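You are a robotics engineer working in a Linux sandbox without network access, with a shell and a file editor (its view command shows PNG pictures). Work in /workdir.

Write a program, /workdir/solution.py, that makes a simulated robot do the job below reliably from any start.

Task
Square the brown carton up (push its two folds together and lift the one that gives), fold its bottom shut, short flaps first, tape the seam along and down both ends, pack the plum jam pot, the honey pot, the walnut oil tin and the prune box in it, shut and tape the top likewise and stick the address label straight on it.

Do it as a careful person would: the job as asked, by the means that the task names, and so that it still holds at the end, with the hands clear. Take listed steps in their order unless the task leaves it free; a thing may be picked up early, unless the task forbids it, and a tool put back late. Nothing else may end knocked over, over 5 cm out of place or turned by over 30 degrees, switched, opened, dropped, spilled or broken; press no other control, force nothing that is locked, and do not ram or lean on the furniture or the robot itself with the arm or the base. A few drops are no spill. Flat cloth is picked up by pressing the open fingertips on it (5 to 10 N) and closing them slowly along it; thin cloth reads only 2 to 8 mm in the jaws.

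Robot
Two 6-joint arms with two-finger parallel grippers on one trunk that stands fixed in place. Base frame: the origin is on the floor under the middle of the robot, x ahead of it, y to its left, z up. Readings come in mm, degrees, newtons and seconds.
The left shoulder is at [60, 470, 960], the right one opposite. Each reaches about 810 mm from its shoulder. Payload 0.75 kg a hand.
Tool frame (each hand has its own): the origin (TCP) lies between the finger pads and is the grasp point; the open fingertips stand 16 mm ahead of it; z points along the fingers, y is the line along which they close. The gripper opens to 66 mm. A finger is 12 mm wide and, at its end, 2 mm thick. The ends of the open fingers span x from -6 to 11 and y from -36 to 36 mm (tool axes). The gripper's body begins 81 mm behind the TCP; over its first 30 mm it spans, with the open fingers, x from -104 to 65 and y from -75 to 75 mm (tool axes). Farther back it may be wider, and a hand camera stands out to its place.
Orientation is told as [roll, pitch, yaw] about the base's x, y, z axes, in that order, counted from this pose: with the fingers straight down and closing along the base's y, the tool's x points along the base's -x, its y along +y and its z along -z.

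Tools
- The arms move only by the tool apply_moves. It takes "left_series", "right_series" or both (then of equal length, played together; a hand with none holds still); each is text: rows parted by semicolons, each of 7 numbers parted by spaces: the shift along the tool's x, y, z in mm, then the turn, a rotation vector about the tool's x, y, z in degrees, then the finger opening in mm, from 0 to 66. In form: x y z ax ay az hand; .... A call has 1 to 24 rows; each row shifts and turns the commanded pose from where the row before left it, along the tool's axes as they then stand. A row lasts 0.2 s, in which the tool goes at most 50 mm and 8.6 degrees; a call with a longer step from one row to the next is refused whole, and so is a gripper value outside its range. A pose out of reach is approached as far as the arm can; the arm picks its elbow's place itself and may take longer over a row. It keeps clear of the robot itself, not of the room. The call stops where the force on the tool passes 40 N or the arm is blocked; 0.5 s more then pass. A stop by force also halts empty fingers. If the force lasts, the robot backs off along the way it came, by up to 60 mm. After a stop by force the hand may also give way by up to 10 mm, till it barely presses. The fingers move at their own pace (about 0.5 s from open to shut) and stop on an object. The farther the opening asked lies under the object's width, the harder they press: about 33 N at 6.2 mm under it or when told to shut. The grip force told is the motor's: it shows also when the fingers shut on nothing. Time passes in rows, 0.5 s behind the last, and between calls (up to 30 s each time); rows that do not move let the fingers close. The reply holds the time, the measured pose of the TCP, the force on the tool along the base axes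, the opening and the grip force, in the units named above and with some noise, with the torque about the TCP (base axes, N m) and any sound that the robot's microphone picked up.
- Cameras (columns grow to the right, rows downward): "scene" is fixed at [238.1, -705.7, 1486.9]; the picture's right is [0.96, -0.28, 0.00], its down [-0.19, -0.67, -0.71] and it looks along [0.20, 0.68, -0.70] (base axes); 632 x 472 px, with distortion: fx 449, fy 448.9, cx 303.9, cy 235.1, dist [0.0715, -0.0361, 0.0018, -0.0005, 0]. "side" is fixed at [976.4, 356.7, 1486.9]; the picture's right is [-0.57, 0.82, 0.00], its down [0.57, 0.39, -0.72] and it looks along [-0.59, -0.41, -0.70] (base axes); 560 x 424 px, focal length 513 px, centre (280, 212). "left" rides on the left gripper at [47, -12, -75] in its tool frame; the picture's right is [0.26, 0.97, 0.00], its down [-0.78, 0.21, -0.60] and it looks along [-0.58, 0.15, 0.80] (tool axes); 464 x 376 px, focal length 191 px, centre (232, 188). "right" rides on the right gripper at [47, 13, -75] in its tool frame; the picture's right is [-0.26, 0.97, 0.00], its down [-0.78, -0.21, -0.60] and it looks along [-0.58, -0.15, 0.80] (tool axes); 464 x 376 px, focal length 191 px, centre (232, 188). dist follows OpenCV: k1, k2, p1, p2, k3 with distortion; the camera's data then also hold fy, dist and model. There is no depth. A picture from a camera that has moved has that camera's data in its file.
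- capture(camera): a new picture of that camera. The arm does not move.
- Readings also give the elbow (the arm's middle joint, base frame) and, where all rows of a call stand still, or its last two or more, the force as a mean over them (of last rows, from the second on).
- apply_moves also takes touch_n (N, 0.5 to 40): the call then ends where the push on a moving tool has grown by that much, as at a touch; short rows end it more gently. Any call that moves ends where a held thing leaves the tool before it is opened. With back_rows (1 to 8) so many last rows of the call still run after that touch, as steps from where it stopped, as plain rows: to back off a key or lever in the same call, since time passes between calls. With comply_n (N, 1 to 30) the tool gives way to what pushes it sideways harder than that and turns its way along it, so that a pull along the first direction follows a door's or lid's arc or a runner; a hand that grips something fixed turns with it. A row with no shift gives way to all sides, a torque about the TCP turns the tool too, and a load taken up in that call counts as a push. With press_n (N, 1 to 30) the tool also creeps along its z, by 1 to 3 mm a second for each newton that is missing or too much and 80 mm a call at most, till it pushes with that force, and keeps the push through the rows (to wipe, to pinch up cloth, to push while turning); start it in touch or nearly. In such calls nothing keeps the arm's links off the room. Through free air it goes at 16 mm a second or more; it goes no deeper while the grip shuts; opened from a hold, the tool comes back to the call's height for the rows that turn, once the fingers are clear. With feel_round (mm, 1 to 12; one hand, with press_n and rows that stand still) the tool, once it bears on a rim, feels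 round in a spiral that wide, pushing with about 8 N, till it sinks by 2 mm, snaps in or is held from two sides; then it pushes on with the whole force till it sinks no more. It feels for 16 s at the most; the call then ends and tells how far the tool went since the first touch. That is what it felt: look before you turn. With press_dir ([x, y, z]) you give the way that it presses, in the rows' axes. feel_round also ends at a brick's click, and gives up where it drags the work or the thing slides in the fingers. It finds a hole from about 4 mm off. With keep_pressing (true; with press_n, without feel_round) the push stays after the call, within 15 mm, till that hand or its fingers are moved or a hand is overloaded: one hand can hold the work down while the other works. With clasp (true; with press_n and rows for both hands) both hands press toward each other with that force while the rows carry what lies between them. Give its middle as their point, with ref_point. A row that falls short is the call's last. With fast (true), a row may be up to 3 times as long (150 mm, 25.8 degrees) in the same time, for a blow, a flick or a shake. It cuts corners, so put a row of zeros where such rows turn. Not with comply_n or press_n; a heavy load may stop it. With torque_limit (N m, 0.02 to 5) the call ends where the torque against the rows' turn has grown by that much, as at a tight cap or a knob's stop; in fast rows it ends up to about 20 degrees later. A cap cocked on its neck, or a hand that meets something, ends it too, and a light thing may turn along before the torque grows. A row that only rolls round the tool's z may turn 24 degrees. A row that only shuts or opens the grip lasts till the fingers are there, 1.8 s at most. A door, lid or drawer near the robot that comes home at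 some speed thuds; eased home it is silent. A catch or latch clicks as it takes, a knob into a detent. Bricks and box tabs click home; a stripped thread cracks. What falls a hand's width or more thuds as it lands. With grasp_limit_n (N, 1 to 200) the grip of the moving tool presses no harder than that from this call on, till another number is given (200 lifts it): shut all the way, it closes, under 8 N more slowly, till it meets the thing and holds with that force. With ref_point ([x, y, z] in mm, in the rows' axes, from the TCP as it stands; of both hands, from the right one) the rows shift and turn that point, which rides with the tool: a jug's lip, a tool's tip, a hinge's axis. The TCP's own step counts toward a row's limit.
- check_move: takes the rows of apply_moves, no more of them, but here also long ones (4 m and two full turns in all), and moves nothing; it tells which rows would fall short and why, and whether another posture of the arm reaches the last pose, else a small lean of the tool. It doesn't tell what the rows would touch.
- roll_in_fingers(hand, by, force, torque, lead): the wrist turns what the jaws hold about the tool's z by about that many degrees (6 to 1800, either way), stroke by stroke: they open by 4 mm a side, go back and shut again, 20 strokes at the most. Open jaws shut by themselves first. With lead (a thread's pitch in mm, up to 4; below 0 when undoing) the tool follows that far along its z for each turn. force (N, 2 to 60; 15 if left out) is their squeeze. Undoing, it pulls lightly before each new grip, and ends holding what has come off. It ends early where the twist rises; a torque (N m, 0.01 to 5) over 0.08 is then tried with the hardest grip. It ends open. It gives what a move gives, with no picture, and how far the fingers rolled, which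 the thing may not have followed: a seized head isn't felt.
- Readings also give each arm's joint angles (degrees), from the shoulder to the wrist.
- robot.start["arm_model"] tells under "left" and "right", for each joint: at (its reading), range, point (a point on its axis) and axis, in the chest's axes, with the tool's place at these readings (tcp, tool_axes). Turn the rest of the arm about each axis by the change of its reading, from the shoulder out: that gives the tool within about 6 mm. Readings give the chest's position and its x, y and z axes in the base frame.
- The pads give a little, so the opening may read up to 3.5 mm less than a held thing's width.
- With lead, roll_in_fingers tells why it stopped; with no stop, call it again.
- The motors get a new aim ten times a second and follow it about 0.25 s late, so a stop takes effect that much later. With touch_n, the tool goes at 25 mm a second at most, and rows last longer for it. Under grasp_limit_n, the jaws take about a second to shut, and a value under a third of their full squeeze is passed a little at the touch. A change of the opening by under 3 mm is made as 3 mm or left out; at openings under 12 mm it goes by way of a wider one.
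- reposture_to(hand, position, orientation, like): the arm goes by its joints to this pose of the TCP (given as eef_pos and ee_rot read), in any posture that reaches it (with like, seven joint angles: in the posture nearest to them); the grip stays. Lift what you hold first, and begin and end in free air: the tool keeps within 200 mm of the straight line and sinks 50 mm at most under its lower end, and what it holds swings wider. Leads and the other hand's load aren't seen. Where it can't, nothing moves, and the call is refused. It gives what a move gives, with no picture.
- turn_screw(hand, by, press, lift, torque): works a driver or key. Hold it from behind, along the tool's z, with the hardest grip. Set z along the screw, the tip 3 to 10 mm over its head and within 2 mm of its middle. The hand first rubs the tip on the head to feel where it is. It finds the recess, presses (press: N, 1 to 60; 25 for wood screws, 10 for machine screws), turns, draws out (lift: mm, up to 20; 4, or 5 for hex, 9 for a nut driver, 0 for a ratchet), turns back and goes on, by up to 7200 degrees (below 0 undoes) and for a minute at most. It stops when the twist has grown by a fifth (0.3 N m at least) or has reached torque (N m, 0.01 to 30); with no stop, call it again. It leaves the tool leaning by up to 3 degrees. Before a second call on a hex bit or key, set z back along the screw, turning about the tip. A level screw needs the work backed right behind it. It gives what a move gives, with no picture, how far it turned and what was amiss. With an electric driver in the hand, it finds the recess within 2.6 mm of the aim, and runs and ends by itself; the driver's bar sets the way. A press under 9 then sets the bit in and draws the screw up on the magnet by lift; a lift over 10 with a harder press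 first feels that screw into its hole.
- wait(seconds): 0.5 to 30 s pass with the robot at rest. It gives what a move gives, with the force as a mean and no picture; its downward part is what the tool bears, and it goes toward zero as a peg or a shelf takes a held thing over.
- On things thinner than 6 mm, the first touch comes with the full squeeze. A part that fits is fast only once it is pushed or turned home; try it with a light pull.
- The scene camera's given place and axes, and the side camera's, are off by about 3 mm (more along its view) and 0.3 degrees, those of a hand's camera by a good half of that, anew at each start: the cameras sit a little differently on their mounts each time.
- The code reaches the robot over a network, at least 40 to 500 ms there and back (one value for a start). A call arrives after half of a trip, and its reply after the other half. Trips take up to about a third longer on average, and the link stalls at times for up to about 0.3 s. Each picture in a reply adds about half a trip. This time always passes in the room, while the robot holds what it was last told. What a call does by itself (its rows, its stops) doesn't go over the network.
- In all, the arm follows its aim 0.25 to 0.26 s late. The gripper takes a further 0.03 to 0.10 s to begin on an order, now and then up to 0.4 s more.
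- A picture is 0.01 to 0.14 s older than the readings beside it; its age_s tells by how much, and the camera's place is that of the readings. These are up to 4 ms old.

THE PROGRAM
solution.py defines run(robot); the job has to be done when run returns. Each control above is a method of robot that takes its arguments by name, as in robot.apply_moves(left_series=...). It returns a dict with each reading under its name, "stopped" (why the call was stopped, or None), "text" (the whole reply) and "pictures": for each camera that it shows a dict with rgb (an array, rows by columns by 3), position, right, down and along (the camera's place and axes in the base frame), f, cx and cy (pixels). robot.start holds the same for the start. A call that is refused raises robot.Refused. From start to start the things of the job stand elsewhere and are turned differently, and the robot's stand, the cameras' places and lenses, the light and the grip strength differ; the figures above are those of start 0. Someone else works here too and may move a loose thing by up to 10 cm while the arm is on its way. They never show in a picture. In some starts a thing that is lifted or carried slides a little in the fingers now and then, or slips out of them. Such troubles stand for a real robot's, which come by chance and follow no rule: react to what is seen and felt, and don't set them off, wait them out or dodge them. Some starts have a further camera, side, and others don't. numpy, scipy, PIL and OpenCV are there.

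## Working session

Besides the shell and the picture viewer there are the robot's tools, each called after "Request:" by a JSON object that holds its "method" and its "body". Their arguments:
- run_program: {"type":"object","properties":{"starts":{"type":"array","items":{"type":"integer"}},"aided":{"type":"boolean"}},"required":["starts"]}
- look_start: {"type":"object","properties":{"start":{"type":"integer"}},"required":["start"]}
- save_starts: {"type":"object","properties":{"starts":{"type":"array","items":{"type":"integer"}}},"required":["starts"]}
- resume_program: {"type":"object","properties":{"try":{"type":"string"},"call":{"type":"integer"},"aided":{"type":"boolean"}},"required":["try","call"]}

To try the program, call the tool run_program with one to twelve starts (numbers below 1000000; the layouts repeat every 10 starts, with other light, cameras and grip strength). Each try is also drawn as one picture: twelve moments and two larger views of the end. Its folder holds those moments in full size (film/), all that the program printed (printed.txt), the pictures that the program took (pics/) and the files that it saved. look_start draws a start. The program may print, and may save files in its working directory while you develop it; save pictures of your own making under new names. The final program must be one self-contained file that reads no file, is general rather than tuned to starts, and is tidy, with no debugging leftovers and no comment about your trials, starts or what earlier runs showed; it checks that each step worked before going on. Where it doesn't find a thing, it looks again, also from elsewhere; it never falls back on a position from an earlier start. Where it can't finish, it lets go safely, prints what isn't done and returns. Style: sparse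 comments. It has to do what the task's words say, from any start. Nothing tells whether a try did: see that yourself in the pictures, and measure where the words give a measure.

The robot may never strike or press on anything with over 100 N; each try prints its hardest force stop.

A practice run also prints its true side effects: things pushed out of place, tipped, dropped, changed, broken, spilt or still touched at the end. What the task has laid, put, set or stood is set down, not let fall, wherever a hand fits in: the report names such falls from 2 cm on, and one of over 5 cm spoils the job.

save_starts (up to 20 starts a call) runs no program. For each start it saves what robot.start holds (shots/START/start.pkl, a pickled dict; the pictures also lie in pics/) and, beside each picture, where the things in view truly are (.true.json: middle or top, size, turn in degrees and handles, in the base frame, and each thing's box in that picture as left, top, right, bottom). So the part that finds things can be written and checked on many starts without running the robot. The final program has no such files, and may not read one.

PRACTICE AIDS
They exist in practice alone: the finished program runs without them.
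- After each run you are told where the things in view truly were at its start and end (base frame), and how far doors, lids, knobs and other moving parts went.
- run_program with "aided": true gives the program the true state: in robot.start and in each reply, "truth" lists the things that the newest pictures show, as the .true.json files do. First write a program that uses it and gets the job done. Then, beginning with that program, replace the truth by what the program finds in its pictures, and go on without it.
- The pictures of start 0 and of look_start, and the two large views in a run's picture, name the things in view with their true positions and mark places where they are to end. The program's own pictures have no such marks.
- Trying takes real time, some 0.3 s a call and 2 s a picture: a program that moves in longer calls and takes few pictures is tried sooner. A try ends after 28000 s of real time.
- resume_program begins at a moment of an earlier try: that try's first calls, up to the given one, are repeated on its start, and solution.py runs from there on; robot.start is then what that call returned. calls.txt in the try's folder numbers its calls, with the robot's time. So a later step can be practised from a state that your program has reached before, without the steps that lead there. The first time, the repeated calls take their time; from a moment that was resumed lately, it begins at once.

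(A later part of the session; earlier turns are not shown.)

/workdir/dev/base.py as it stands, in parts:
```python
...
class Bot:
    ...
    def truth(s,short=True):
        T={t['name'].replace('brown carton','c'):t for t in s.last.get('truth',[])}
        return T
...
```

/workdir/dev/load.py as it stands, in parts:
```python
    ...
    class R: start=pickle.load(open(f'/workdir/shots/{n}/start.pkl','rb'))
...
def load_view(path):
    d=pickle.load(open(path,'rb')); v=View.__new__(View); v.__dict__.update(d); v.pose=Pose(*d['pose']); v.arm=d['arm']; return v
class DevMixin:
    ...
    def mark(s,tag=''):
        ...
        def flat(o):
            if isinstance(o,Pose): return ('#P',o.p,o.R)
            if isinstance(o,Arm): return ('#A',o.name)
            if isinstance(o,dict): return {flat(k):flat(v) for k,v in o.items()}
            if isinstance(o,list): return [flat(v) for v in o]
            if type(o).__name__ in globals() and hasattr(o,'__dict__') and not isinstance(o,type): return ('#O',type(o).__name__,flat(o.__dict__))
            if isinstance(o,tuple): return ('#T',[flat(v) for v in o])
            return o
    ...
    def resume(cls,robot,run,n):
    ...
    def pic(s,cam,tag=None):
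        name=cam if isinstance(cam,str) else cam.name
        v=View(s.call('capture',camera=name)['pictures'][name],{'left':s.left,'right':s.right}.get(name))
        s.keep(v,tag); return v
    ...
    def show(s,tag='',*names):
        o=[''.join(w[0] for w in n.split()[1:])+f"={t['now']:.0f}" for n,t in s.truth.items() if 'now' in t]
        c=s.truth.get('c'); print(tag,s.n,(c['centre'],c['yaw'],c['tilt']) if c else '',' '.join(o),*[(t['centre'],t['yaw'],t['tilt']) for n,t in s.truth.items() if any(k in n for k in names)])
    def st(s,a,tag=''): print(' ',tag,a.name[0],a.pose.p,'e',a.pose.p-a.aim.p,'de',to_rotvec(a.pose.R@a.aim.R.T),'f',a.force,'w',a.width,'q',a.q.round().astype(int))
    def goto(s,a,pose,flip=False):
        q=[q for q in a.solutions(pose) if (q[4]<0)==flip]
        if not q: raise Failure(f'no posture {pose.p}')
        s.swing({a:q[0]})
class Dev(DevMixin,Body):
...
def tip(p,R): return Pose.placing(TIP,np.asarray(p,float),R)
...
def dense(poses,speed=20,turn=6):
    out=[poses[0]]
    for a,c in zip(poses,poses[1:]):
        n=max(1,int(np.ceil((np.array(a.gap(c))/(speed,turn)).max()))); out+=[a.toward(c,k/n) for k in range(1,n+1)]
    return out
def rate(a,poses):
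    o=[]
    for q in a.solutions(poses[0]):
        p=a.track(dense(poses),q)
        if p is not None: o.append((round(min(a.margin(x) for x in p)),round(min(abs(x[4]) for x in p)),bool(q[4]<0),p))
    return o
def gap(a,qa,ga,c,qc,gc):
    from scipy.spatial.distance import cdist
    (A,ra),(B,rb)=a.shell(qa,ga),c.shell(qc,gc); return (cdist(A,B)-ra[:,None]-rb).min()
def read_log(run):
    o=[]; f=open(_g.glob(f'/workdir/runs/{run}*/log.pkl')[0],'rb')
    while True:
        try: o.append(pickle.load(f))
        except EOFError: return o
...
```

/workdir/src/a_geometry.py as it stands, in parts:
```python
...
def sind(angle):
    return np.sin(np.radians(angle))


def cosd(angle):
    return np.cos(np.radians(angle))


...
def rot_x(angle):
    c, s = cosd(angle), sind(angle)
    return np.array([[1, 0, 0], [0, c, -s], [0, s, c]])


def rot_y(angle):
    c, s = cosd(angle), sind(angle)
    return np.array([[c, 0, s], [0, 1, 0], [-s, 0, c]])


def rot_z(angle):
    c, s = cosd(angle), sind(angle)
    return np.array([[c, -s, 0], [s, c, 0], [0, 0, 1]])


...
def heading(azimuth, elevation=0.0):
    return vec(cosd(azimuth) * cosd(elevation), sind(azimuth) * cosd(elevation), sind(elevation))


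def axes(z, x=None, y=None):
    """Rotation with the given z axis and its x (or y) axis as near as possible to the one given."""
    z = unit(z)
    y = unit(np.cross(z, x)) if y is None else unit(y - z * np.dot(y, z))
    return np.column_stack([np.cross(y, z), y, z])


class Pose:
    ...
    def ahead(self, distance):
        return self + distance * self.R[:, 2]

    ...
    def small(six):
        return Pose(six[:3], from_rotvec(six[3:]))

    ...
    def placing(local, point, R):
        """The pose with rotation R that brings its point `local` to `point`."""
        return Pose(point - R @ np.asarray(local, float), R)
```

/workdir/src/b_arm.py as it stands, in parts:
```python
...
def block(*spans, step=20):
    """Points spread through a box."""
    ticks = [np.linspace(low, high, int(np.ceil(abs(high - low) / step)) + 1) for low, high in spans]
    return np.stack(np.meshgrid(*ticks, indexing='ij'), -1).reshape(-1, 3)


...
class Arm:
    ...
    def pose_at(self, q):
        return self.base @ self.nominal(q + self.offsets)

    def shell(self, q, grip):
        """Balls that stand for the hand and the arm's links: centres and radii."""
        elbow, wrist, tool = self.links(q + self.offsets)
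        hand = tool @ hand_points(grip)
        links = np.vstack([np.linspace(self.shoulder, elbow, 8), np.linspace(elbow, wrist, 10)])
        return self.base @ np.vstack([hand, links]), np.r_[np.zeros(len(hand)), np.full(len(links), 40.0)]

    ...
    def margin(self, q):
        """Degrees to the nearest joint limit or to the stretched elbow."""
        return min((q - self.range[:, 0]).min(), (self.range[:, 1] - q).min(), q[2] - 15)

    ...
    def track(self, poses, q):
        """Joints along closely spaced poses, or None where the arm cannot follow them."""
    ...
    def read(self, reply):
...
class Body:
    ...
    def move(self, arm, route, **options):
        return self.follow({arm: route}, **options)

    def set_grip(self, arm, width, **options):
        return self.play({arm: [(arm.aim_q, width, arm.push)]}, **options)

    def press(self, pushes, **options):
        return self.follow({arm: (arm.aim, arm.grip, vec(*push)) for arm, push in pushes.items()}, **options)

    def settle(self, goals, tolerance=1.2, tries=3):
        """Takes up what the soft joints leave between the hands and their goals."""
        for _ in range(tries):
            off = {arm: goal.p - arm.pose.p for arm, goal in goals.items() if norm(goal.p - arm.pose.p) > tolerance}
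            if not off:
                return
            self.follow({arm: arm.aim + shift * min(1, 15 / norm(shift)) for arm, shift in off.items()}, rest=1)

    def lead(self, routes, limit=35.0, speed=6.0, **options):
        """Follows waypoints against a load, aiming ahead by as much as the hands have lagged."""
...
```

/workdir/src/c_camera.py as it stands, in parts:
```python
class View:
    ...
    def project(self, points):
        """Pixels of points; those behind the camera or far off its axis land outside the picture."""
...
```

View /workdir/tmp/a.png

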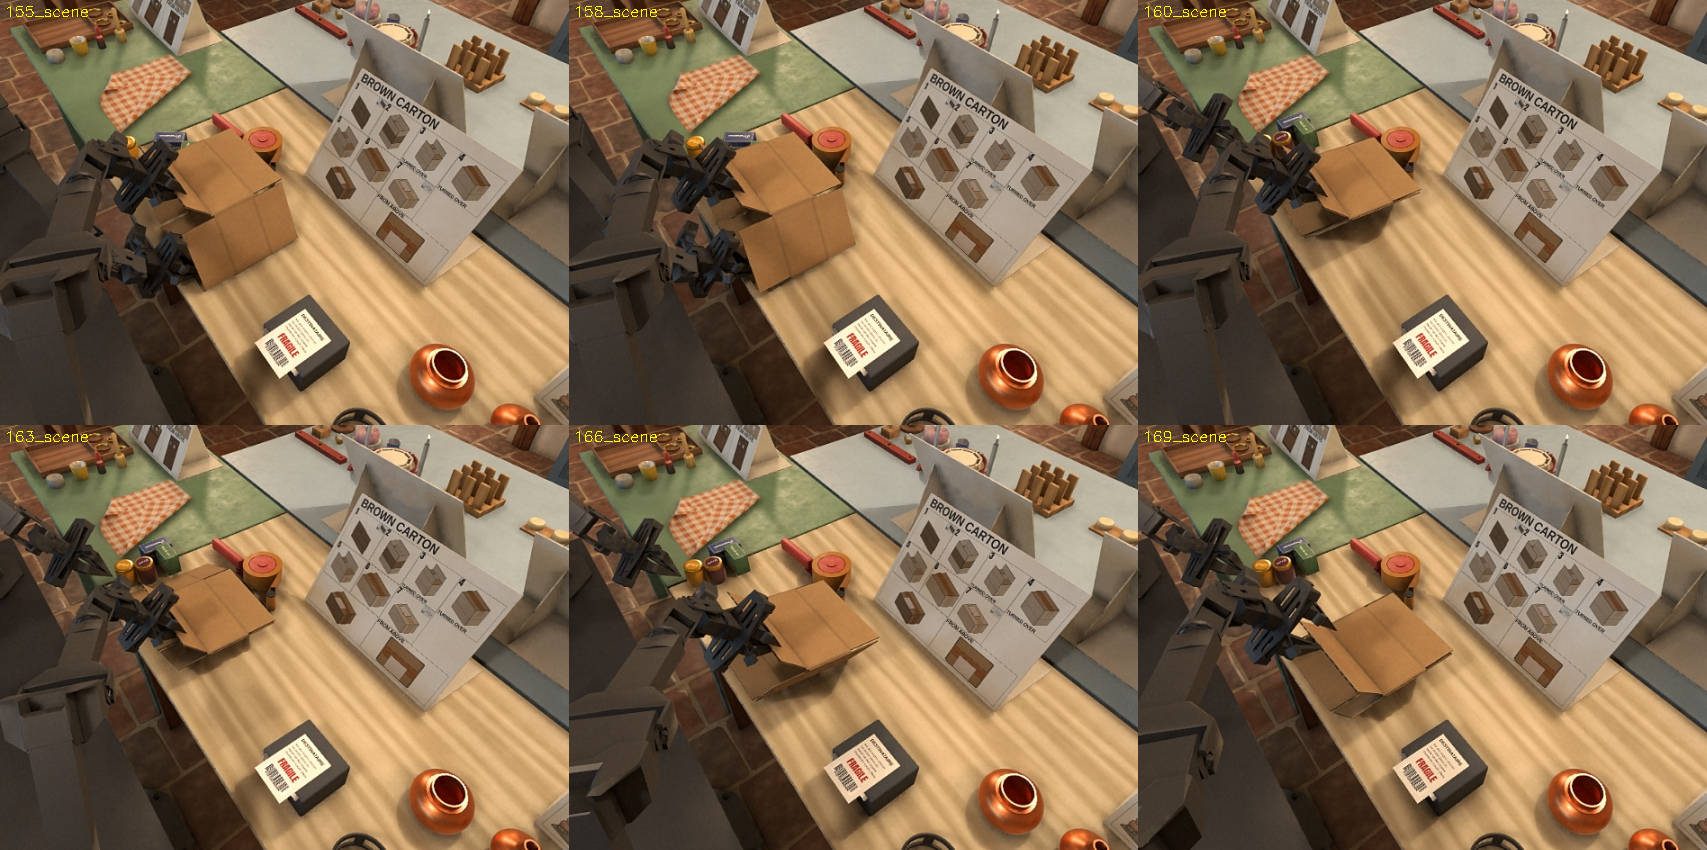

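```bash
cd /workdir; cat > tmp/t.py <<'E'
exec(open('/workdir/dev/load.py').read())
from scipy.spatial.distance import cdist
b=Dev.resume(None,'027_start3',124); L=b.left; R=b.right
for run in ('029','027','026'):
  for l in read_log(run):
    (A,ra),(B,rb)=L.shell(l[3][0][0],0),R.shell(l[3][1][0],3); D=cdist(A,B)-ra[:,None]-rb; i,j=np.unravel_index(D.argmin(),D.shape)
    if D.min()<45: print(run,l[0],D.min().round(),'L',(L.pose_at(l[3][0][0]).inv@A[i]),ra[i],'R',R.pose_at(l[3][1][0]).inv@B[j],rb[j],A[i],l[3][0][2],l[3][1][2])
E
python tmp/t.py
```

```text
029 125 37.0 L [ -47.7  -18.2 -242.7] 40.0 R [  -0.   75. -100.] 0.0 [188.3   9.7 922.3] [-0.3  1.1 19.4] [ -3.5 -10.5   4.1]
029 127 35.0 L [ -47.9  -17.7 -242.7] 40.0 R [   0.   75. -100.] 0.0 [189.2   9.5 923. ] [-0.3 -2.6 -1.3] [-2.8 -9.8  5.3]
029 128 38.0 L [ -24.1  -10.2 -220.4] 40.0 R [  25.   75. -100.] 0.0 [170.6 -10.1 925.9] [  9.7 -24.5 -17.1] [-2.5  5.9  9.6]
029 133 41.0 L [ 62.  24. -66.] 0.0 R [-110.    0. -140.] 0.0 [276.7 178.7 970.7] [ 4.7 -6.6 -4.5] [-0.1  0.7  4.7]
029 135 42.0 L [ 62.  24. -66.] 0.0 R [-110.    0. -140.] 0.0 [276.7 178.7 971.3] [ 4.4 -6.2 -4.4] [-0.   0.8  4.7]
027 121 45.0 L [ -47.8  -18.3 -242.6] 40.0 R [ -25.   75. -100.] 0.0 [188.3   9.7 922.3] [-1.6  0.9 19.2] [ -5.9 -14.4  -3. ]
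027 126 43.0 L [ -47.1  -21.8 -241.6] 40.0 R [ -25.   75. -100.] 0.0 [177.5  26.4 933.7] [ 12.2 -18.5 -13.6] [-4.4  1.6  8.9]
026 120 29.0 L [ -21.6  -11.8 -222.3] 40.0 R [ -25.   75. -100.] 0.0 [180.7   8.9 906.7] [ 0.6 -0.9 18.7] [ -5.  -12.6   1.3]
026 122 29.0 L [ -21.6  -11.8 -222.3] 40.0 R [ -25.   75. -100.] 0.0 [180.7   8.9 906.7] [-0.6 -0.7 18.6] [ -5.5 -12.6   0.7]
026 123 30.0 L [ -21.7  -11.8 -222.2] 40.0 R [ -25.   75. -100.] 0.0 [179.9   8.4 906.2] [-1.8  6.8  6.5] [-3.5 -7.7  0.7]
026 125 30.0 L [ -21.7  -11.8 -222.2] 40.0 R [ -25.   75. -100.] 0.0 [179.9   8.4 906.2] [  3.6 -12.1  -4.5] [-3.2 -6.   1.7]
026 127 30.0 L [ -22.1  -13.2 -221. ] 40.0 R [ -25.   75. -100.] 0.0 [161.5  13.5 912.5] [ 10.4 -18.  -10.6] [-5.5  2.7  4.9]
026 129 30.0 L [ -22.   -13.4 -221. ] 40.0 R [ -25.   75. -100.] 0.0 [159.4  15.1 914.7] [ 12.4 -19.1  -9.7] [-5.6  3.9  5.6]
026 131 30.0 L [ -22.   -13.4 -221. ] 40.0 R [ -25.   75. -100.] 0.0 [159.4  15.  915.5] [ 11.5 -17.5  -9.6] [-6.   3.9  4.3]
026 133 29.0 L [ -22.   -13.4 -220.9] 40.0 R [ -25.   75. -100.] 0.0 [159.3  15.3 915.2] [ 10.1 -15.4  -9.4] [-9.4 -6.4  5.5]
026 134 26.0 L [ -22.1  -13.5 -220.8] 40.0 R [  -0.   75. -100.] 0.0 [163.8  17.6 914.6] [ 9.  -7.3 -8.7] [-15.8 -11.3  17. ]
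026 135 21.0 L [   0.    -0.  -199.8] 40.0 R [  25.   75. -100.] 0.0 [180.5  -3.1 891. ] [ 1.4 -1.1 -1. ] [ 3.1 11.   1.2]
026 136 21.0 L [   0.     0.  -199.8] 40.0 R [  25.   75. -100.] 0.0 [180.4  -2.8 890.6] [ 0.9 -1.2 -1.2] [2.  7.  0.9]
026 138 22.0 L [ -22.4  -13.2 -220.6] 40.0 R [   0.   75. -100.] 0.0 [173.2  20.4 913.5] [ 1.1 -0.8 -0.8] [2.  6.4 0.5]
```

```bash
cd /workdir; cat > solution.py <<'E'
exec(open('/workdir/dev/load.py').read())
def run(robot):
    b=Dev.resume(robot,'023_start3',105); L=b.left; R=b.right
    def snap(t,cam='scene'): b.pic(cam); b.show(t)
    def RS(f,a=0): return rot_y(f)@rot_z(a)@axes(X,x=-Y)
    def flap(k,a,th=2,r=42,y=-232,t=0): return k@tip(vec(-r*cosd(a),y+150*(1-cosd(th)),3.7*(th<20)+150*sind(th)+r*sind(a)),RS(a,t))
    k=Pose((405,29,742)); G=flap(k,50,61)
    b.move(R,G.ahead(-55)); b.move(R,G,speed=10); b.settle({R:G}); b.set_grip(R,0)
    b.move(R,[flap(k,50,t) for t in (75,90,105,116,122,128)],speed=10,rest=1); b.settle({R:flap(k,50,126)},tries=1); b.st(R); snap('t126')
    b.move(R,[flap(k,50,t) for t in (115,100,85,74)],speed=10,rest=1); b.st(R)
    b.press({L:0*Z}); P=L.pose+12*Z; b.move(L,P,speed=6,rest=1); b.st(L); b.settle({L:P},tolerance=4); b.st(L); snap('lifted')
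    b.move(L,[tip(vec(322,-15,775),axes(heading(-8,-43),x=-Y)),tip(vec(318,130,800),axes(heading(-8,-45),x=-Y)),tip(vec(325,240,900),axes(heading(-10,-55),x=vec(0,-1,1)))]); snap('unpinned')
    b.goto(L,Pose((380,380,1050),DOWN))
    k=Pose((410,-5,742)); b.move(R,flap(k,50,74),speed=10,rest=1); b.settle({R:flap(k,50,74)}); snap('shifted'); b.mark('shifted')
    def sh(t): return -Y*150*max(0,cosd(120)-cosd(t))
    b.move(R,[(flap(k,50,t),0,vec(1,0,-n)) for t,n in ((76,3),(82,6),(90,9),(100,9))],speed=8,rest=1); b.st(R); snap('t100')
    b.move(R,[(flap(k,50,t),0,vec(1,2,-n)) for t,n in ((110,9),(120,9))],speed=8,rest=1); b.st(R); snap('t120')
    b.move(R,[(flap(k,50,t)+sh(t),0,vec(0,0,-7)) for t in (130,140,150)],speed=8,rest=2); b.st(R); snap('t150'); b.mark('t150')
    b.move(R,[(flap(k,50,t)+sh(150),0,vec(0,0,-n)) for t,n in ((135,5),(120,4),(105,2),(90,0))],speed=10,rest=1); b.st(R); snap('t90')
    b.move(R,R.aim+25*Z,speed=10,rest=1); snap('lift'); b.mark('lift')
E
python dev/dry.py
```

```text
dry okcall 109 gap 17 palm [ 19. 173.] margin [18. 26.] q4 [50, 66]
call 110 gap 18 palm [ 19. 176.] margin [18. 27.] q4 [50, 65]
```

Request:
{"method": "resume_program", "body": {"try": "023_start3", "call": 105, "aided": true}}

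```text
start 3: the program ran to its end; ended at 230 s after 39 calls; force stops 0; side effects: pk carton back bottom is still touched; picture: runs/030_start3/film.png
truly, at the start (base frame, mm): brown carton middle [473.0, 35.0, 742.0], turned -90.0 degrees; plum jam pot middle [407.0, 255.0, 771.0], turned -152.0 degrees; brown carton inside top [428.0, 35.0, 818.0], turned -90.0 degrees; honey pot middle [384.0, 364.0, 771.0], turned 133.0 degrees; walnut oil tin middle [505.0, 248.0, 770.0], turned 145.0 degrees; prune box middle [498.0, 345.0, 760.0], turned 54.0 degrees; address label middle [410.0, -340.0, 815.0], turned -90.0 degrees; brown carton back bottom flap middle [384.0, -115.0, 751.0], turned to 0.0 degrees (shut 90.0, open 0.0); brown carton left bottom flap middle [388.0, 70.0, 748.0], turned to 0.0 degrees (shut 90.0, open 0.0); brown carton right bottom flap middle [388.0, -150.0, 744.0], turned to -0.0 degrees (shut 90.0, open 0.0); brown carton front bottom flap middle [384.0, 35.0, 742.0], turned to 0.0 degrees (shut 90.0, open 0.0); brown carton left wall middle [473.0, 70.0, 748.0], turned to 2.0 degrees (shut 90.0, open 0.0); brown carton back wall middle [473.0, -115.0, 751.0], turned to 178.0 degrees (shut 90.0, open 0.0); brown carton right wall middle [473.0, -150.0, 744.0], turned to 2.0 degrees (shut 90.0, open 0.0); brown carton left top flap middle [558.0, 70.0, 748.0], turned to 0.0 degrees (shut 90.0, open 0.0); red tape gun middle [677.0, 211.0, 769.0], turned -90.0 degrees
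truly, at the end (base frame, mm): brown carton middle [431.0, -5.0, 773.0], turned -90.0 degrees; plum jam pot middle [413.0, 328.0, 771.0], turned -148.0 degrees; brown carton inside top [400.0, -5.0, 856.0], turned -90.0 degrees; honey pot middle [382.0, 369.0, 771.0], turned 137.0 degrees; walnut oil tin middle [513.0, 331.0, 770.0], turned 107.0 degrees; prune box middle [510.0, 383.0, 760.0], turned 90.0 degrees; address label middle [410.0, -340.0, 815.0], turned -90.0 degrees; brown carton back bottom flap middle [381.0, -59.0, 952.0], turned to -40.7 degrees (shut 90.0, open 0.0); brown carton right bottom flap middle [360.0, -144.0, 857.0], turned to 0.1 degrees (shut 90.0, open 0.0); brown carton back wall middle [456.0, -58.0, 914.0], turned to 111.2 degrees (shut 90.0, open 0.0); brown carton right wall middle [444.0, -143.0, 843.0], turned to 68.8 degrees (shut 90.0, open 0.0); brown carton back top flap middle [543.0, -57.0, 900.0], turned to -0.9 degrees (shut 90.0, open 0.0); brown carton right top flap middle [528.0, -142.0, 829.0], turned to 1.0 degrees (shut 90.0, open 0.0); brown carton front bottom flap middle [343.0, -5.0, 788.0], turned to 0.1 degrees (shut 90.0, open 0.0); brown carton left bottom flap middle [359.0, 80.0, 859.0], turned to 0.2 degrees (shut 90.0, open 0.0); brown carton left wall middle [443.0, 80.0, 844.0], turned to 68.8 degrees (shut 90.0, open 0.0)
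truly, parts that move: brown carton back bottom flap turns from 90 (shut) to 0 (open) degrees: 0 at the start, -50.6 to 0 on the way, -40.7 at the end; brown carton left bottom flap turns from 90 (shut) to 0 (open) degrees: 0 at the start, 0 to 0.2 on the way, 0.2 at the end; brown carton right bottom flap turns from 90 (shut) to 0 (open) degrees: -0 at the start, -11.5 to 1.1 on the way, 0.1 at the end; brown carton front bottom flap turns from 90 (shut) to 0 (open) degrees: 0 at the start, -1.3 to 6.8 on the way, 0.1 at the end; brown carton left wall turns from 90 (shut) to 0 (open) degrees: 2 at the start, 2 to 127.4 on the way, 68.8 at the end; brown carton back wall turns from 90 (shut) to 0 (open) degrees: 178 at the start, 52.6 to 178 on the way, 111.2 at the end; brown carton right wall turns from 90 (shut) to 0 (open) degrees: 2 at the start, 2 to 127.4 on the way, 68.8 at the end; brown carton left top flap turns from 90 (shut) to 0 (open) degrees: 0 at the start, 0 to 0 on the way, 0 at the end
   r [368.6  39.9 906.6] e [ 3.6 -0.4  1.9] de [-0.6 -0.2  0.1] f [ 6.6 19.  -0.9] w 2.4 q [ 71  44  61 -42  66  -3]
t126 114 ([455.0, 29.0, 742.0], -89.0, 1) fbf=-1 rbf=-12 bbf=-49 bw=53 rw=127 lbf=0 btf=-1 lw=127 rtf=1
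   r [367.3 -91.6 931.5] e [-0.4  0.2  0.9] de [-0.3 -0.2  0.2] f [ 6.8 15.1 -6.2] w 2.4 q [ 65  19  99 -47  53   3]
   l [336.2 -34.7 757.1] e [ -3.7  -3.1 -10.6] de [-0.1  0.7 -0.1] f [ 1.2 -2.1 -8.7] w 0.0 q [  75   54   77  -68   50 -154]
   l [338.7 -31.5 768.7] e [-13.5  -8.2  -6.3] de [-0.1  0.8 -0.8] f [-0.8 -5.4 -4.2] w 0.0 q [  75   52   79  -68   49 -155]
lifted 121 ([455.0, 24.0, 751.0], -90.0, 2) fbf=6 bbf=-47 rbf=0 bw=103 rw=77 lbf=0 btf=-1 lw=77 rtf=1
unpinned 123 ([436.0, 56.0, 756.0], -89.0, 6) bbf=-44 rbf=0 bw=115 lbf=0 rw=65 lw=65 btf=-1 rtf=1 fbf=-1
shifted 131 ([454.0, 16.0, 744.0], -89.0, 2) bbf=-48 rbf=0 bw=113 rw=67 btf=-1 rtf=1 fbf=-1 lbf=0 lw=67
MARK shifted 132
   r [373.2 -65.5 928.8] e [ 0.5 -7.1 -5.3] de [-0.7  1.  -1.5] f [ -3.8 -11.6   4.1] w 2.4 q [ 66  24  91 -44  57   1]
t100 134 ([463.0, 63.0, 742.0], -91.0, 0) bbf=-50 rbf=0 bw=110 rw=70 btf=-1 rtf=1 fbf=0 lbf=0 lw=70
   r [378.7 -14.8 918.9] e [ 5.9 -5.3  2.6] de [-0.1  0.5 -1.2] f [ -4.8 -15.    8. ] w 2.7 q [ 68  33  77 -43  60  -1]
t120 136 ([470.0, 133.0, 742.0], -91.0, 0) bbf=-48 rbf=0 bw=118 rw=62 btf=-1 rtf=1 fbf=0 lbf=0 lw=62
   r [376.8 -17.9 858. ] e [ 4.1 -8.4 -3.4] de [-0.4  0.9 -1.8] f [-0.5 -2.3  6. ] w 2.4 q [ 68  38  81 -46  55   6]
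t150 138 ([472.0, 191.0, 742.0], -92.0, 0) bbf=-50 rbf=0 rw=28 bw=152 rtf=1 btf=-1 fbf=0 lbf=0 lw=28
MARK t150 139
   r [ 370.  -138.   940.4] e [-2.7  1.4  3.9] de [-0.1 -0.3  0.5] f [ 5.9 11.8 -2.5] w 2.4 q [ 62  11 109 -48  49   2]
t90 141 ([442.0, 3.0, 753.0], -89.0, 6) bbf=-44 rbf=0 bw=114 rw=66 btf=-1 rtf=1 fbf=0 lbf=0 lw=66
lift 143 ([431.0, -5.0, 772.0], -90.0, 10) bbf=-41 rbf=0 bw=111 rw=69 btf=-1 rtf=1 fbf=0 lbf=0 lw=69
MARK lift 144
```

```bash
cd /workdir
cat > src/d_carton.py <<'E'
TABLE = 740.0
LENGTH, WIDTH, HEIGHT, FLAP, CARD = 220.0, 150.0, 101.0, 76.0, 3.5
LONG, SHORT = ('front', 'back'), ('left', 'right')
TOP, BOTTOM = 1, -1


class Carton:
    """The carton: z points to its top, x along the seam to its left wall, y to its back wall."""

    def __init__(self, pose, shear=90.0, folds=None):
        self.pose, self.shear = pose, shear
        self.folds = {(side, end): 0.0 for side in LONG + SHORT for end in (TOP, BOTTOM)} | (folds or {})

    def but(self, pose=None, shear=None, folds=None):
        return Carton(pose or self.pose, shear or self.shear, self.folds | (folds or {}))

    def wall(self, side):
        """Frame in the middle of a wall: y points inward."""
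        slant = WIDTH / 2 * heading(180 - self.shear)
        middle, turn = {'front': (-slant, 0), 'back': (slant, 180), 'left': (LENGTH / 2 * X, 180 - self.shear),
                        'right': (-LENGTH / 2 * X, -self.shear)}[side]
        return self.pose @ Pose(middle, rot_z(turn)) @ Pose(-CARD / 2 * Y)

    def hinge(self, side, end):
        """Frame in the middle of a crease: y points inward, z along the unfolded flap."""
        return self.wall(side) @ Pose(end * (HEIGHT / 2 - CARD * (side in SHORT)) * Z, rot_y(90 - 90 * end))

    def flap(self, side, end, fold=None):
        return self.hinge(side, end) @ Pose(R=rot_x(-(self.folds[side, end] if fold is None else fold)))

    def panels(self):
        """Frame, half width and the span along z of every wall and flap."""
        for side in LONG + SHORT:
            half = (LENGTH if side in LONG else WIDTH) / 2
            yield self.wall(side), half, -HEIGHT / 2, HEIGHT / 2
            for end in (TOP, BOTTOM):
                yield self.flap(side, end), half - 3, 0, FLAP

    def points(self, step=300):
        return np.vstack([frame @ block((-half, half), (0, 0), (low, high), step=step) for frame, half, low, high in self.panels()])

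    def resting(self, gap=0.0):
        """The same carton with its lowest point that far over the table."""
        return self.but(self.pose + (TABLE + gap - self.points()[:, 2].min()) * Z)

    def grasp(self, side, end, along, radius, roll=1):
        """Tool pose that takes a flap from its free edge."""
        return self.flap(side, end) @ Pose.placing(TIP, vec(along, 0, radius), axes(-Z, x=roll * X))
E
cat >> dev/load.py <<'E'
def true_carton(truth,guess):
    """fit the model to the listed parts"""
    obs=[]; folds=dict(guess.folds); sh=guess.shear
    for n,t in truth.items():
        w=n.split()
        if w[0]!='c' or len(w)==2: continue
        if len(w)==1: obs.append((lambda c:c.wall('front').p,t['centre']))
        elif w[2]=='wall': obs.append((lambda c,s=w[1]:c.wall(s).p,t['centre'])); sh=t['now'] if w[1]!='back' else 180-t['now']
        else:
            e=TOP if w[2]=='top' else BOTTOM; folds[w[1],e]=t['now']
            obs.append((lambda c,s=w[1],e=e:c.hinge(s,e).p,t['pivot'])); obs.append((lambda c,s=w[1],e=e:c.flap(s,e)@vec(0,0,38),t['centre']))
    mk=lambda x:Carton(guess.pose@Pose.small(x),sh,folds)
    r=least_squares(lambda x:np.concatenate([f(mk(x))-p for f,p in obs]+[1e-3*x]),np.zeros(6))
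    if np.abs(r.fun).max()>2.5: print('  truth fit',np.abs(r.fun).max().round(1))
    return mk(r.x)
def desc(c):
    P=c.pose; return f"p{P.p} az{P.yaw:.1f} up{P.R[:,2].round(2).tolist()} sh{c.shear:.0f} "+' '.join(f"{s[0]}{'t' if e>0 else 'b'}={v:.0f}" for (s,e),v in c.folds.items() if abs(v)>2)
def lying(x,y,yaw=0,shear=2): 
    c=Carton(Pose(R=axes(X,x=Y)),shear); return c.but(Pose((x,y,742),rot_z(yaw))@Pose(-c.wall('front').p)@c.pose)
E
cat > tmp/t.py <<'E'
exec(open('/workdir/dev/load.py').read())
for f in ['runs/023_start3/v0098.pkl','runs/027_start3/v0123.pkl','runs/023_start3/v0051.pkl']:
    v=pickle.load(open('/workdir/'+f,'rb')); c=true_carton(v['truth'],lying(455,29,0,60)); print(desc(c))
v=load_view('/workdir/runs/030_start3/v0143.pkl'); c=true_carton(v.truth,lying(455,29,0,60)); print(desc(c))
def draw(v,c,s=3):
    im=cv2.resize(v.rgb[:,:,::-1],None,fx=s,fy=s,interpolation=cv2.INTER_CUBIC)
    for fr,h,lo,hi in c.panels():
        P=fr@np.array([[-h,0,lo],[h,0,lo],[h,0,hi],[-h,0,hi]]); uv=(v.project(P)+0.5)*s-0.5
        cv2.polylines(im,[np.int32(uv*16)],True,(0,255,0),1,cv2.LINE_AA,4)
    return im
cv2.imwrite('/workdir/tmp/a.png',draw(v,c)[300:1200,300:1300])
E
python tmp/t.py
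```

```text
p[454.1  62.4 811. ] az91.0 up[1.0, 0.02, -0.0] sh116 bb=-51 rb=-7
p[469.    3.6 817.4] az90.0 up[1.0, -0.0, 0.0] sh101 bb=-50
p[511.5 -35.  746.2] az91.3 up[1.0, 0.02, -0.0] sh2 bb=-41
p[443.5 -31.6 843.4] az90.4 up[0.99, 0.01, -0.17] sh69 bb=-41
```

View /workdir/tmp/a.png

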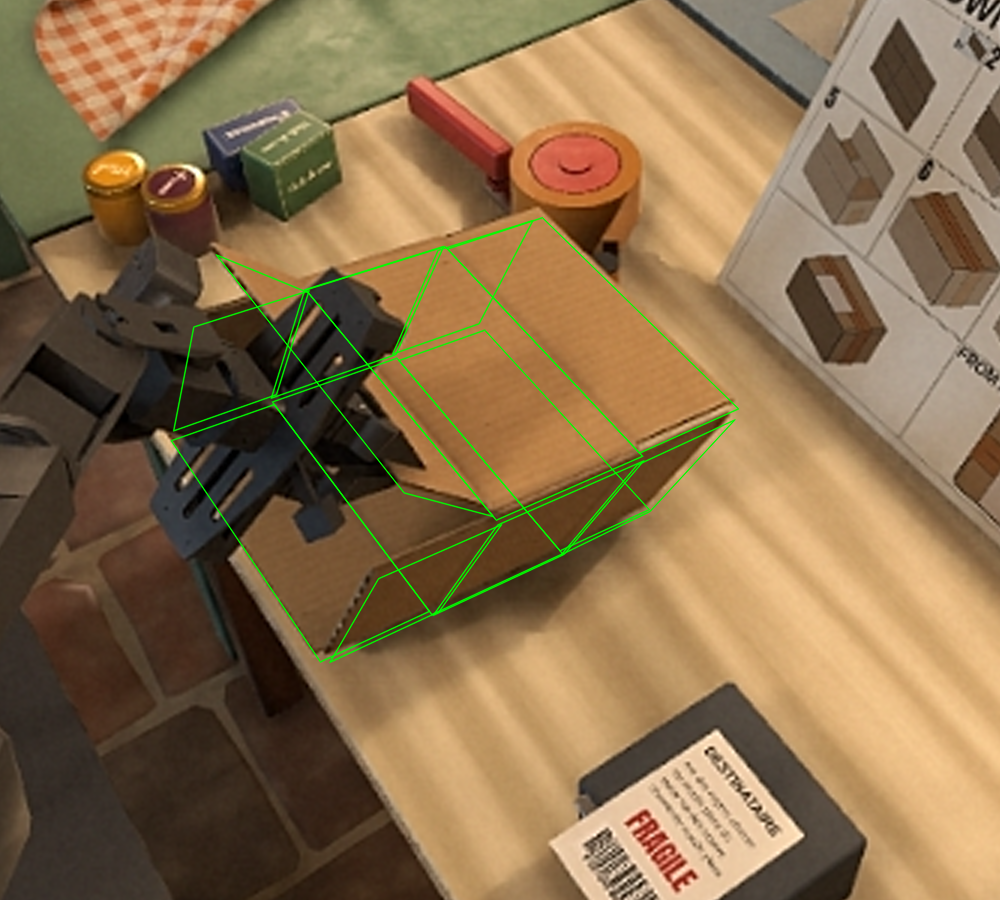

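```bash
cd /workdir; cat >> dev/load.py <<'E'
def upright(x,y,az,shear=90,folds=None,end=BOTTOM,gap=0): return Carton(Pose((x,y,0),rot_z(az)@rot_x(180*(end==BOTTOM))),shear,folds).resting(gap)
E
cat > tmp/t.py <<'E'
exec(open('/workdir/dev/load.py').read())
b=Dev.resume(None,'030_start3',132); L=b.left; R=b.right
c0=lying(454,16,0,67).but(folds={('back',BOTTOM):-50}); 
for roll in(1,-1): print(R.pose.gap(c0.grasp('back',BOTTOM,-82,42,roll)))
def standup(x,y,az):
    out=[]
    for s in np.linspace(0,1,13):
        psi=74*s; w=(az-90)*np.clip((s-0.2)/0.7,0,1)
        c=c0.but(Pose(c0.pose.p+(vec(x,y,0)-c0.pose.p)*s,rot_z(w)@rot_y(psi)@c0.pose.R),folds={('back',BOTTOM):-50+9*(cosd(psi)-1.4*sind(psi))}).resting(14)
        out.append(c)
    out.append(upright(x,y,az,67,{('back',BOTTOM):-42}))
    return out
for az in (45,55,65,75):
  for x,y in [(420,-40),(420,0),(440,-40),(440,0),(420,40)]:
    cs=standup(x,y,az); ps=[c.grasp('back',BOTTOM,-82,42,1) for c in cs]; p=R.track(dense(ps),R.aim_q); P=np.vstack([c.points() for c in cs])
    s=f'{az} {x} {y} '+(f'm{min(R.margin(q) for q in p):.0f} q4 {min(abs(q[4]) for q in p):.0f}' if p else 'no')+f' x{P[:,0].min():.0f}..{P[:,0].max():.0f} y{P[:,1].min():.0f}..{P[:,1].max():.0f}'
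    sq=[upright(x,y,az,t,{('back',BOTTOM):-32,('front',BOTTOM):-25}) for t in (67,80,90,100,110,120,130,140,148)]
    pr=p and R.track(dense([cs[-1].grasp('back',BOTTOM,-82,42,1)]+[c.grasp('back',BOTTOM,-82,42,1) for c in sq]),p[-1])
    if pr:
        s+=f' | R m{min(R.margin(q) for q in pr):.0f} q4 {min(abs(q[4]) for q in pr):.0f}'
        for roll in(1,-1):
            for o in rate(L,[c.grasp('front',BOTTOM,-82,42,roll) for c in sq]): s+=f' L{roll} {o[:3]} gap{gap(L,o[3][-1],3,R,pr[-1],3):.0f}'
        P=np.vstack([c.points() for c in sq]); s+=f' x{P[:,0].min():.0f}..{P[:,0].max():.0f} y{P[:,1].min():.0f}..{P[:,1].max():.0f}'
    print(s)
print(sq[0].grasp('front',BOTTOM,-82,42).p)
E
python tmp/t.py
```

```text
(np.float64(6.729954330815679), np.float64(179.7763639242789))
(np.float64(8.132099344737705), np.float64(0.3085971717382539))
45 420 -40 no x274..599 y-222..155
45 420 0 no x274..599 y-191..183
45 440 -40 no x286..608 y-222..155
45 440 0 no x286..608 y-191..183
45 420 40 no x274..599 y-165..214
55 420 -40 no x276..597 y-221..149
55 420 0 no x276..597 y-184..178
55 440 -40 no x287..606 y-221..149
55 440 0 no x287..606 y-184..178
55 420 40 no x276..597 y-158..212
65 420 -40 no x279..594 y-215..140
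65 420 0 no x279..594 y-177..171
65 440 -40 no x291..603 y-215..140
65 440 0 no x291..603 y-177..171
65 420 40 no x279..594 y-154..208
75 420 -40 no x284..591 y-203..129
75 420 0 no x284..591 y-165..162
75 440 -40 no x295..599 y-203..129
75 440 0 no x295..599 y-165..162
75 420 40 no x284..591 y-154..200
[357.4 174.6 969.6]
```

```bash
cd /workdir; sed -i "s/-82,42,1)/-82,42,-1)/g" tmp/t.py; python tmp/t.py
```

```text
(np.float64(6.729954330815679), np.float64(179.7763639242789))
(np.float64(8.132099344737705), np.float64(0.3085971717382539))
45 420 -40 m26 q4 51 x274..599 y-222..155 | R m25 q4 88 L1 (44, 53, False) gap78 L-1 (44, 53, False) gap77 x246..600 y-215..129
45 420 0 m23 q4 51 x274..599 y-191..183 | R m7 q4 88 L1 (51, 50, False) gap78 L-1 (51, 50, False) gap77 x246..600 y-175..169
45 440 -40 m24 q4 51 x286..608 y-222..155 | R m14 q4 90 L1 (42, 54, False) gap78 L-1 (42, 54, False) gap77 x266..620 y-215..129
45 440 0 m21 q4 51 x286..608 y-191..183
45 420 40 m19 q4 51 x274..599 y-165..214
55 420 -40 m18 q4 51 x276..597 y-221..149
55 420 0 m16 q4 51 x276..597 y-184..178
55 440 -40 m14 q4 51 x287..606 y-221..149
55 440 0 m12 q4 51 x287..606 y-184..178
55 420 40 m5 q4 51 x276..597 y-158..212
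65 420 -40 no x279..594 y-215..140
65 420 0 no x279..594 y-177..171
65 440 -40 no x291..603 y-215..140
65 440 0 no x291..603 y-177..171
65 420 40 no x279..594 y-154..208
75 420 -40 no x284..591 y-203..129
75 420 0 no x284..591 y-165..162
75 440 -40 no x295..599 y-203..129
75 440 0 no x295..599 y-165..162
75 420 40 no x284..591 y-154..200
[357.4 174.6 969.6]
```

```bash
cd /workdir; python - <<'E'
s=open('dev/load.py').read()
s=s.replace("    def st(s,a,tag='')","""    def snap(s,tag='',guess=None,cams=('scene',)):
        t={}
        for c in cams: s.pic(c); t.update(s.truth)
        s.truth=t
        if type(s.robot).__name__=='Fake': s.c=guess or s.c; return s.c
        s.c=true_carton(t,guess or s.c); print(tag,s.n,desc(s.c)); return s.c
    def st(s,a,tag='')""")
open('dev/load.py','w').write(s)
E
cat > solution.py <<'E'
exec(open('/workdir/dev/load.py').read())
def run(robot):
    b=Dev.resume(robot,'030_start3',132); L=b.left; R=b.right; BB,FB=('back',BOTTOM),('front',BOTTOM)
    c0=b.snap('0',lying(454,16,0,67).but(folds={BB:-50})); x,y,az=420,-30,43
    g=c0.flap(*BB).inv@(R.pose@TIP); print(g)
    gr=lambda c:c.grasp(*BB,g[0],g[2],-1); gl=lambda c:c.grasp(*FB,-82,42,1)
    out=[]
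    for s in np.linspace(0,1,13):
        psi=74*s; w=(az-90)*np.clip((s-0.2)/0.7,0,1)
        out.append(c0.but(Pose(c0.pose.p+(vec(x,y,0)-c0.pose.p)*s,rot_z(w)@rot_y(psi)@c0.pose.R),folds={BB:-50+9*(cosd(psi)-1.4*sind(psi))}).resting(18))
    b.move(R,[gr(c) for c in out[:7]],speed=15,rest=1); b.snap('half',out[6]); print('   ',desc(out[6]))
    b.move(R,[gr(c) for c in out[7:]],speed=15,rest=1); b.snap('up',out[-1]); print('   ',desc(out[-1]))
    c=upright(x,y,az,67,{BB:-42}); b.move(R,gr(c),speed=8,rest=1); b.settle({R:gr(c)}); b.snap('down',c)
    c=upright(x,y,az,67,{BB:-30}); b.move(R,gr(c),speed=8,rest=1); b.settle({R:gr(c)}); c=b.snap('down',c); b.mark('stood')
    G=gl(c.but(folds={FB:-12})); b.goto(L,G.ahead(-80)); b.move(L,(G.ahead(-50),50)); b.move(L,G,speed=10); b.settle({L:G}); b.set_grip(L,0); b.st(L); b.snap('L')
    sq=lambda t:upright(x,y,az,t,{BB:-30,FB:-22},gap=3)
    def shear(ts):
        b.lead({R:[gr(sq(t)) for t in ts],L:[gl(sq(t)) for t in ts]},speed=10); b.st(L); b.st(R); b.snap(f't{ts[-1]}')
    shear([70,80,90,100,110]); shear([120,130,138,146,146]); b.mark('t146'); shear([130,115,100,90,90])
    b.set_grip(L,50); b.move(L,L.aim.ahead(-60)); b.snap('Lfree'); b.mark('Lfree')
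E
python dev/dry.py
```

```text
Traceback (most recent call last):
  File "/workdir/dev/dry.py", line 31, in <module>
    runpy.run_path('/workdir/solution.py')['run'](Fake(int(sys.argv[1]) if len(sys.argv)>1 else 3))
    ~~~~~~~~~~~~~~~~~~~~~~~~~~~~~~~~~~~~~~~~~~~~~^^^^^^^^^^^^^^^^^^^^^^^^^^^^^^^^^^^^^^^^^^^^^^^^^^
  File "/workdir/solution.py", line 14, in run
    c=upright(x,y,az,67,{BB:-30}); b.move(R,gr(c),speed=8,rest=1); b.settle({R:gr(c)}); c=b.snap('down',c); b.mark('stood')
                                                                                                            ~~~~~~^^^^^^^^^
  File "<string>", line 49, in mark
  File "<string>", line 44, in flat
  File "<string>", line 46, in flat
  File "<string>", line 44, in flat
  File "<string>", line 44, in flat
TypeError: unhashable type: 'list'
```

```bash
cd /workdir; sed -i "s/return ('#T',\[flat(v) for v in o\])/return ('#T',tuple(flat(v) for v in o))/" dev/load.py; python dev/dry.py
```

```text
dry ok
```

Request:
{"method": "resume_program", "body": {"try": "030_start3", "call": 132, "aided": true}}

```text
start 3: the program ran to its end; ended at 260 s after 45 calls; force stops 0; side effects: pk carton back bottom is still touched; picture: runs/031_start3/film.png
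truly, at the start (base frame, mm): brown carton middle [473.0, 35.0, 742.0], turned -90.0 degrees; plum jam pot middle [407.0, 255.0, 771.0], turned -152.0 degrees; brown carton inside top [428.0, 35.0, 818.0], turned -90.0 degrees; honey pot middle [384.0, 364.0, 771.0], turned 133.0 degrees; walnut oil tin middle [505.0, 248.0, 770.0], turned 145.0 degrees; prune box middle [498.0, 345.0, 760.0], turned 54.0 degrees; address label middle [410.0, -340.0, 815.0], turned -90.0 degrees; brown carton back bottom flap middle [384.0, -115.0, 751.0], turned to 0.0 degrees (shut 90.0, open 0.0); brown carton left bottom flap middle [388.0, 70.0, 748.0], turned to 0.0 degrees (shut 90.0, open 0.0); brown carton right bottom flap middle [388.0, -150.0, 744.0], turned to -0.0 degrees (shut 90.0, open 0.0); brown carton front bottom flap middle [384.0, 35.0, 742.0], turned to 0.0 degrees (shut 90.0, open 0.0); brown carton left wall middle [473.0, 70.0, 748.0], turned to 2.0 degrees (shut 90.0, open 0.0); brown carton back wall middle [473.0, -115.0, 751.0], turned to 178.0 degrees (shut 90.0, open 0.0); brown carton right wall middle [473.0, -150.0, 744.0], turned to 2.0 degrees (shut 90.0, open 0.0); brown carton left top flap middle [558.0, 70.0, 748.0], turned to 0.0 degrees (shut 90.0, open 0.0); red tape gun middle [677.0, 211.0, 769.0], turned -90.0 degrees
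truly, at the end (base frame, mm): brown carton middle [368.0, 27.0, 866.0], turned -136.0 degrees; plum jam pot middle [407.0, 256.0, 771.0], turned -153.0 degrees; brown carton inside top [420.0, -28.0, 912.0], turned -136.0 degrees; honey pot middle [384.0, 364.0, 771.0], turned 133.0 degrees; walnut oil tin middle [502.0, 276.0, 770.0], turned 138.0 degrees; prune box middle [499.0, 349.0, 760.0], turned 58.0 degrees; address label middle [410.0, -340.0, 815.0], turned -90.0 degrees; brown carton back bottom flap middle [484.0, -101.0, 952.0], turned to -32.3 degrees (shut 90.0, open 0.0); brown carton right bottom flap middle [338.0, -106.0, 953.0], turned to 0.1 degrees (shut 90.0, open 0.0); brown carton front bottom flap middle [364.0, 31.0, 955.0], turned to -5.3 degrees (shut 90.0, open 0.0); brown carton back wall middle [471.0, -87.0, 869.0], turned to 91.5 degrees (shut 90.0, open 0.0); brown carton left bottom flap middle [500.0, 48.0, 953.0], turned to 0.0 degrees (shut 90.0, open 0.0); brown carton right wall middle [339.0, -107.0, 868.0], turned to 88.5 degrees (shut 90.0, open 0.0); brown carton left wall middle [501.0, 47.0, 868.0], turned to 88.5 degrees (shut 90.0, open 0.0); brown carton back top flap middle [473.0, -88.0, 780.0], turned to -0.9 degrees (shut 90.0, open 0.0); brown carton right top flap middle [339.0, -108.0, 783.0], turned to -0.3 degrees (shut 90.0, open 0.0)
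truly, parts that move: brown carton back bottom flap turns from 90 (shut) to 0 (open) degrees: 0 at the start, -53 to 0 on the way, -32.3 at the end; brown carton left bottom flap turns from 90 (shut) to 0 (open) degrees: 0 at the start, 0 to 0 on the way, 0 at the end; brown carton right bottom flap turns from 90 (shut) to 0 (open) degrees: -0 at the start, -11.5 to 1.1 on the way, 0.1 at the end; brown carton front bottom flap turns from 90 (shut) to 0 (open) degrees: 0 at the start, -18.1 to 6.8 on the way, -5.3 at the end; brown carton left wall turns from 90 (shut) to 0 (open) degrees: 2 at the start, 2 to 135 on the way, 88.5 at the end; brown carton back wall turns from 90 (shut) to 0 (open) degrees: 178 at the start, 45 to 178 on the way, 91.5 at the end; brown carton right wall turns from 90 (shut) to 0 (open) degrees: 2 at the start, 2 to 135 on the way, 88.5 at the end; brown carton left top flap turns from 90 (shut) to 0 (open) degrees: 0 at the start, 0 to 0.5 on the way, 0.5 at the end
0 133 p[456.4 -15.  814.7] az90.8 up[1.0, 0.01, -0.03] sh67 bb=-48
[-82.3   0.8  40. ]
half 135 p[419.9 -22.  900. ] az70.3 up[0.66, -0.21, -0.72] sh73 bb=-43
    p[438.2 -22.5 893.4] az70.2 up[0.74, -0.25, -0.62] sh67 bb=-50
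up 137 p[408.5 -29.1 907.4] az41.9 up[0.1, -0.1, -0.99] sh73 bb=-53
    p[420.  -30.  899.3] az42.7 up[0.18, -0.17, -0.97] sh67 bb=-60
down 140 p[417.5 -33.6 867.3] az41.8 up[0.01, -0.01, -1.0] sh73 bb=-43
down 145 p[416.3 -32.8 867.1] az42.0 up[0.01, 0.0, -1.0] sh73 bb=-32
MARK stood 146
   l [439.8 101.5 979.8] e [-3.3 -8.9 -8.3] de [-0.2  1.3 -0.4] f [ 2.2 -3.  -1.9] w 3.1 q [44 29 64 -1 78 84]
L 154 p[415.7 -30.5 867.1] az42.8 up[0.0, 0.0, -1.0] sh71 fb=-7 bb=-32
   l [405.2  80.8 976. ] e [14.3  4.4  9.1] de [-1.1 -1.1  0.7] f [-1.7  9.7  8.7] w 3.1 q [49 19 83 -4 57 92]
   r [ 451.6 -142.8  967.9] e [ 3.1 -4.5  7.1] de [ 0.6 -0.4 -0.5] f [-13.2  -8.2  -1.7] w 2.4 q [ 29  35  61  30  90 -13]
t110 160 p[425.2 -30.4 868.2] az43.0 up[0.02, -0.02, -1.0] sh108 fb=-17 bb=-32
   l [400.2  40.5 976.4] e [24.8 16.4  9.3] de [-0.5 -0.5  2.9] f [-4.1 19.5 11.8] w 3.7 q [53 25 73 -7 62 99]
   r [ 468.5 -108.7  966.7] e [ 24.8 -31.8   5.3] de [ 0.  -1.1 -1.4] f [19.5 -1.   6.3] w 3.1 q [31 43 46 29 94 -7]
t146 166 p[429.9 -32.8 867. ] az45.7 up[0.01, -0.01, -1.0] sh135 fb=-14 bb=-28
MARK t146 167
   l [412.8  97.8 973.6] e [-12.3 -17.    1.4] de [-1.2  0.3 -1.3] f [  8.1 -13.3   3.4] w 2.7 q [46 18 85 -1 57 86]
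   r [ 433.1 -161.7  968.5] e [ 0.2  1.1 12.4] de [ 1.3 -0.4 -0.8] f [13.7  7.2  5. ] w 2.7 q [ 28  29  71  30  87 -16]
t90 173 p[419.6 -31.7 868.6] az42.5 up[0.02, -0.03, -1.0] sh91 fb=-18 bb=-34
Lfree 176 p[419.4 -29.8 867.8] az43.7 up[0.01, -0.01, -1.0] sh88 fb=-5 bb=-32
MARK Lfree 177
```

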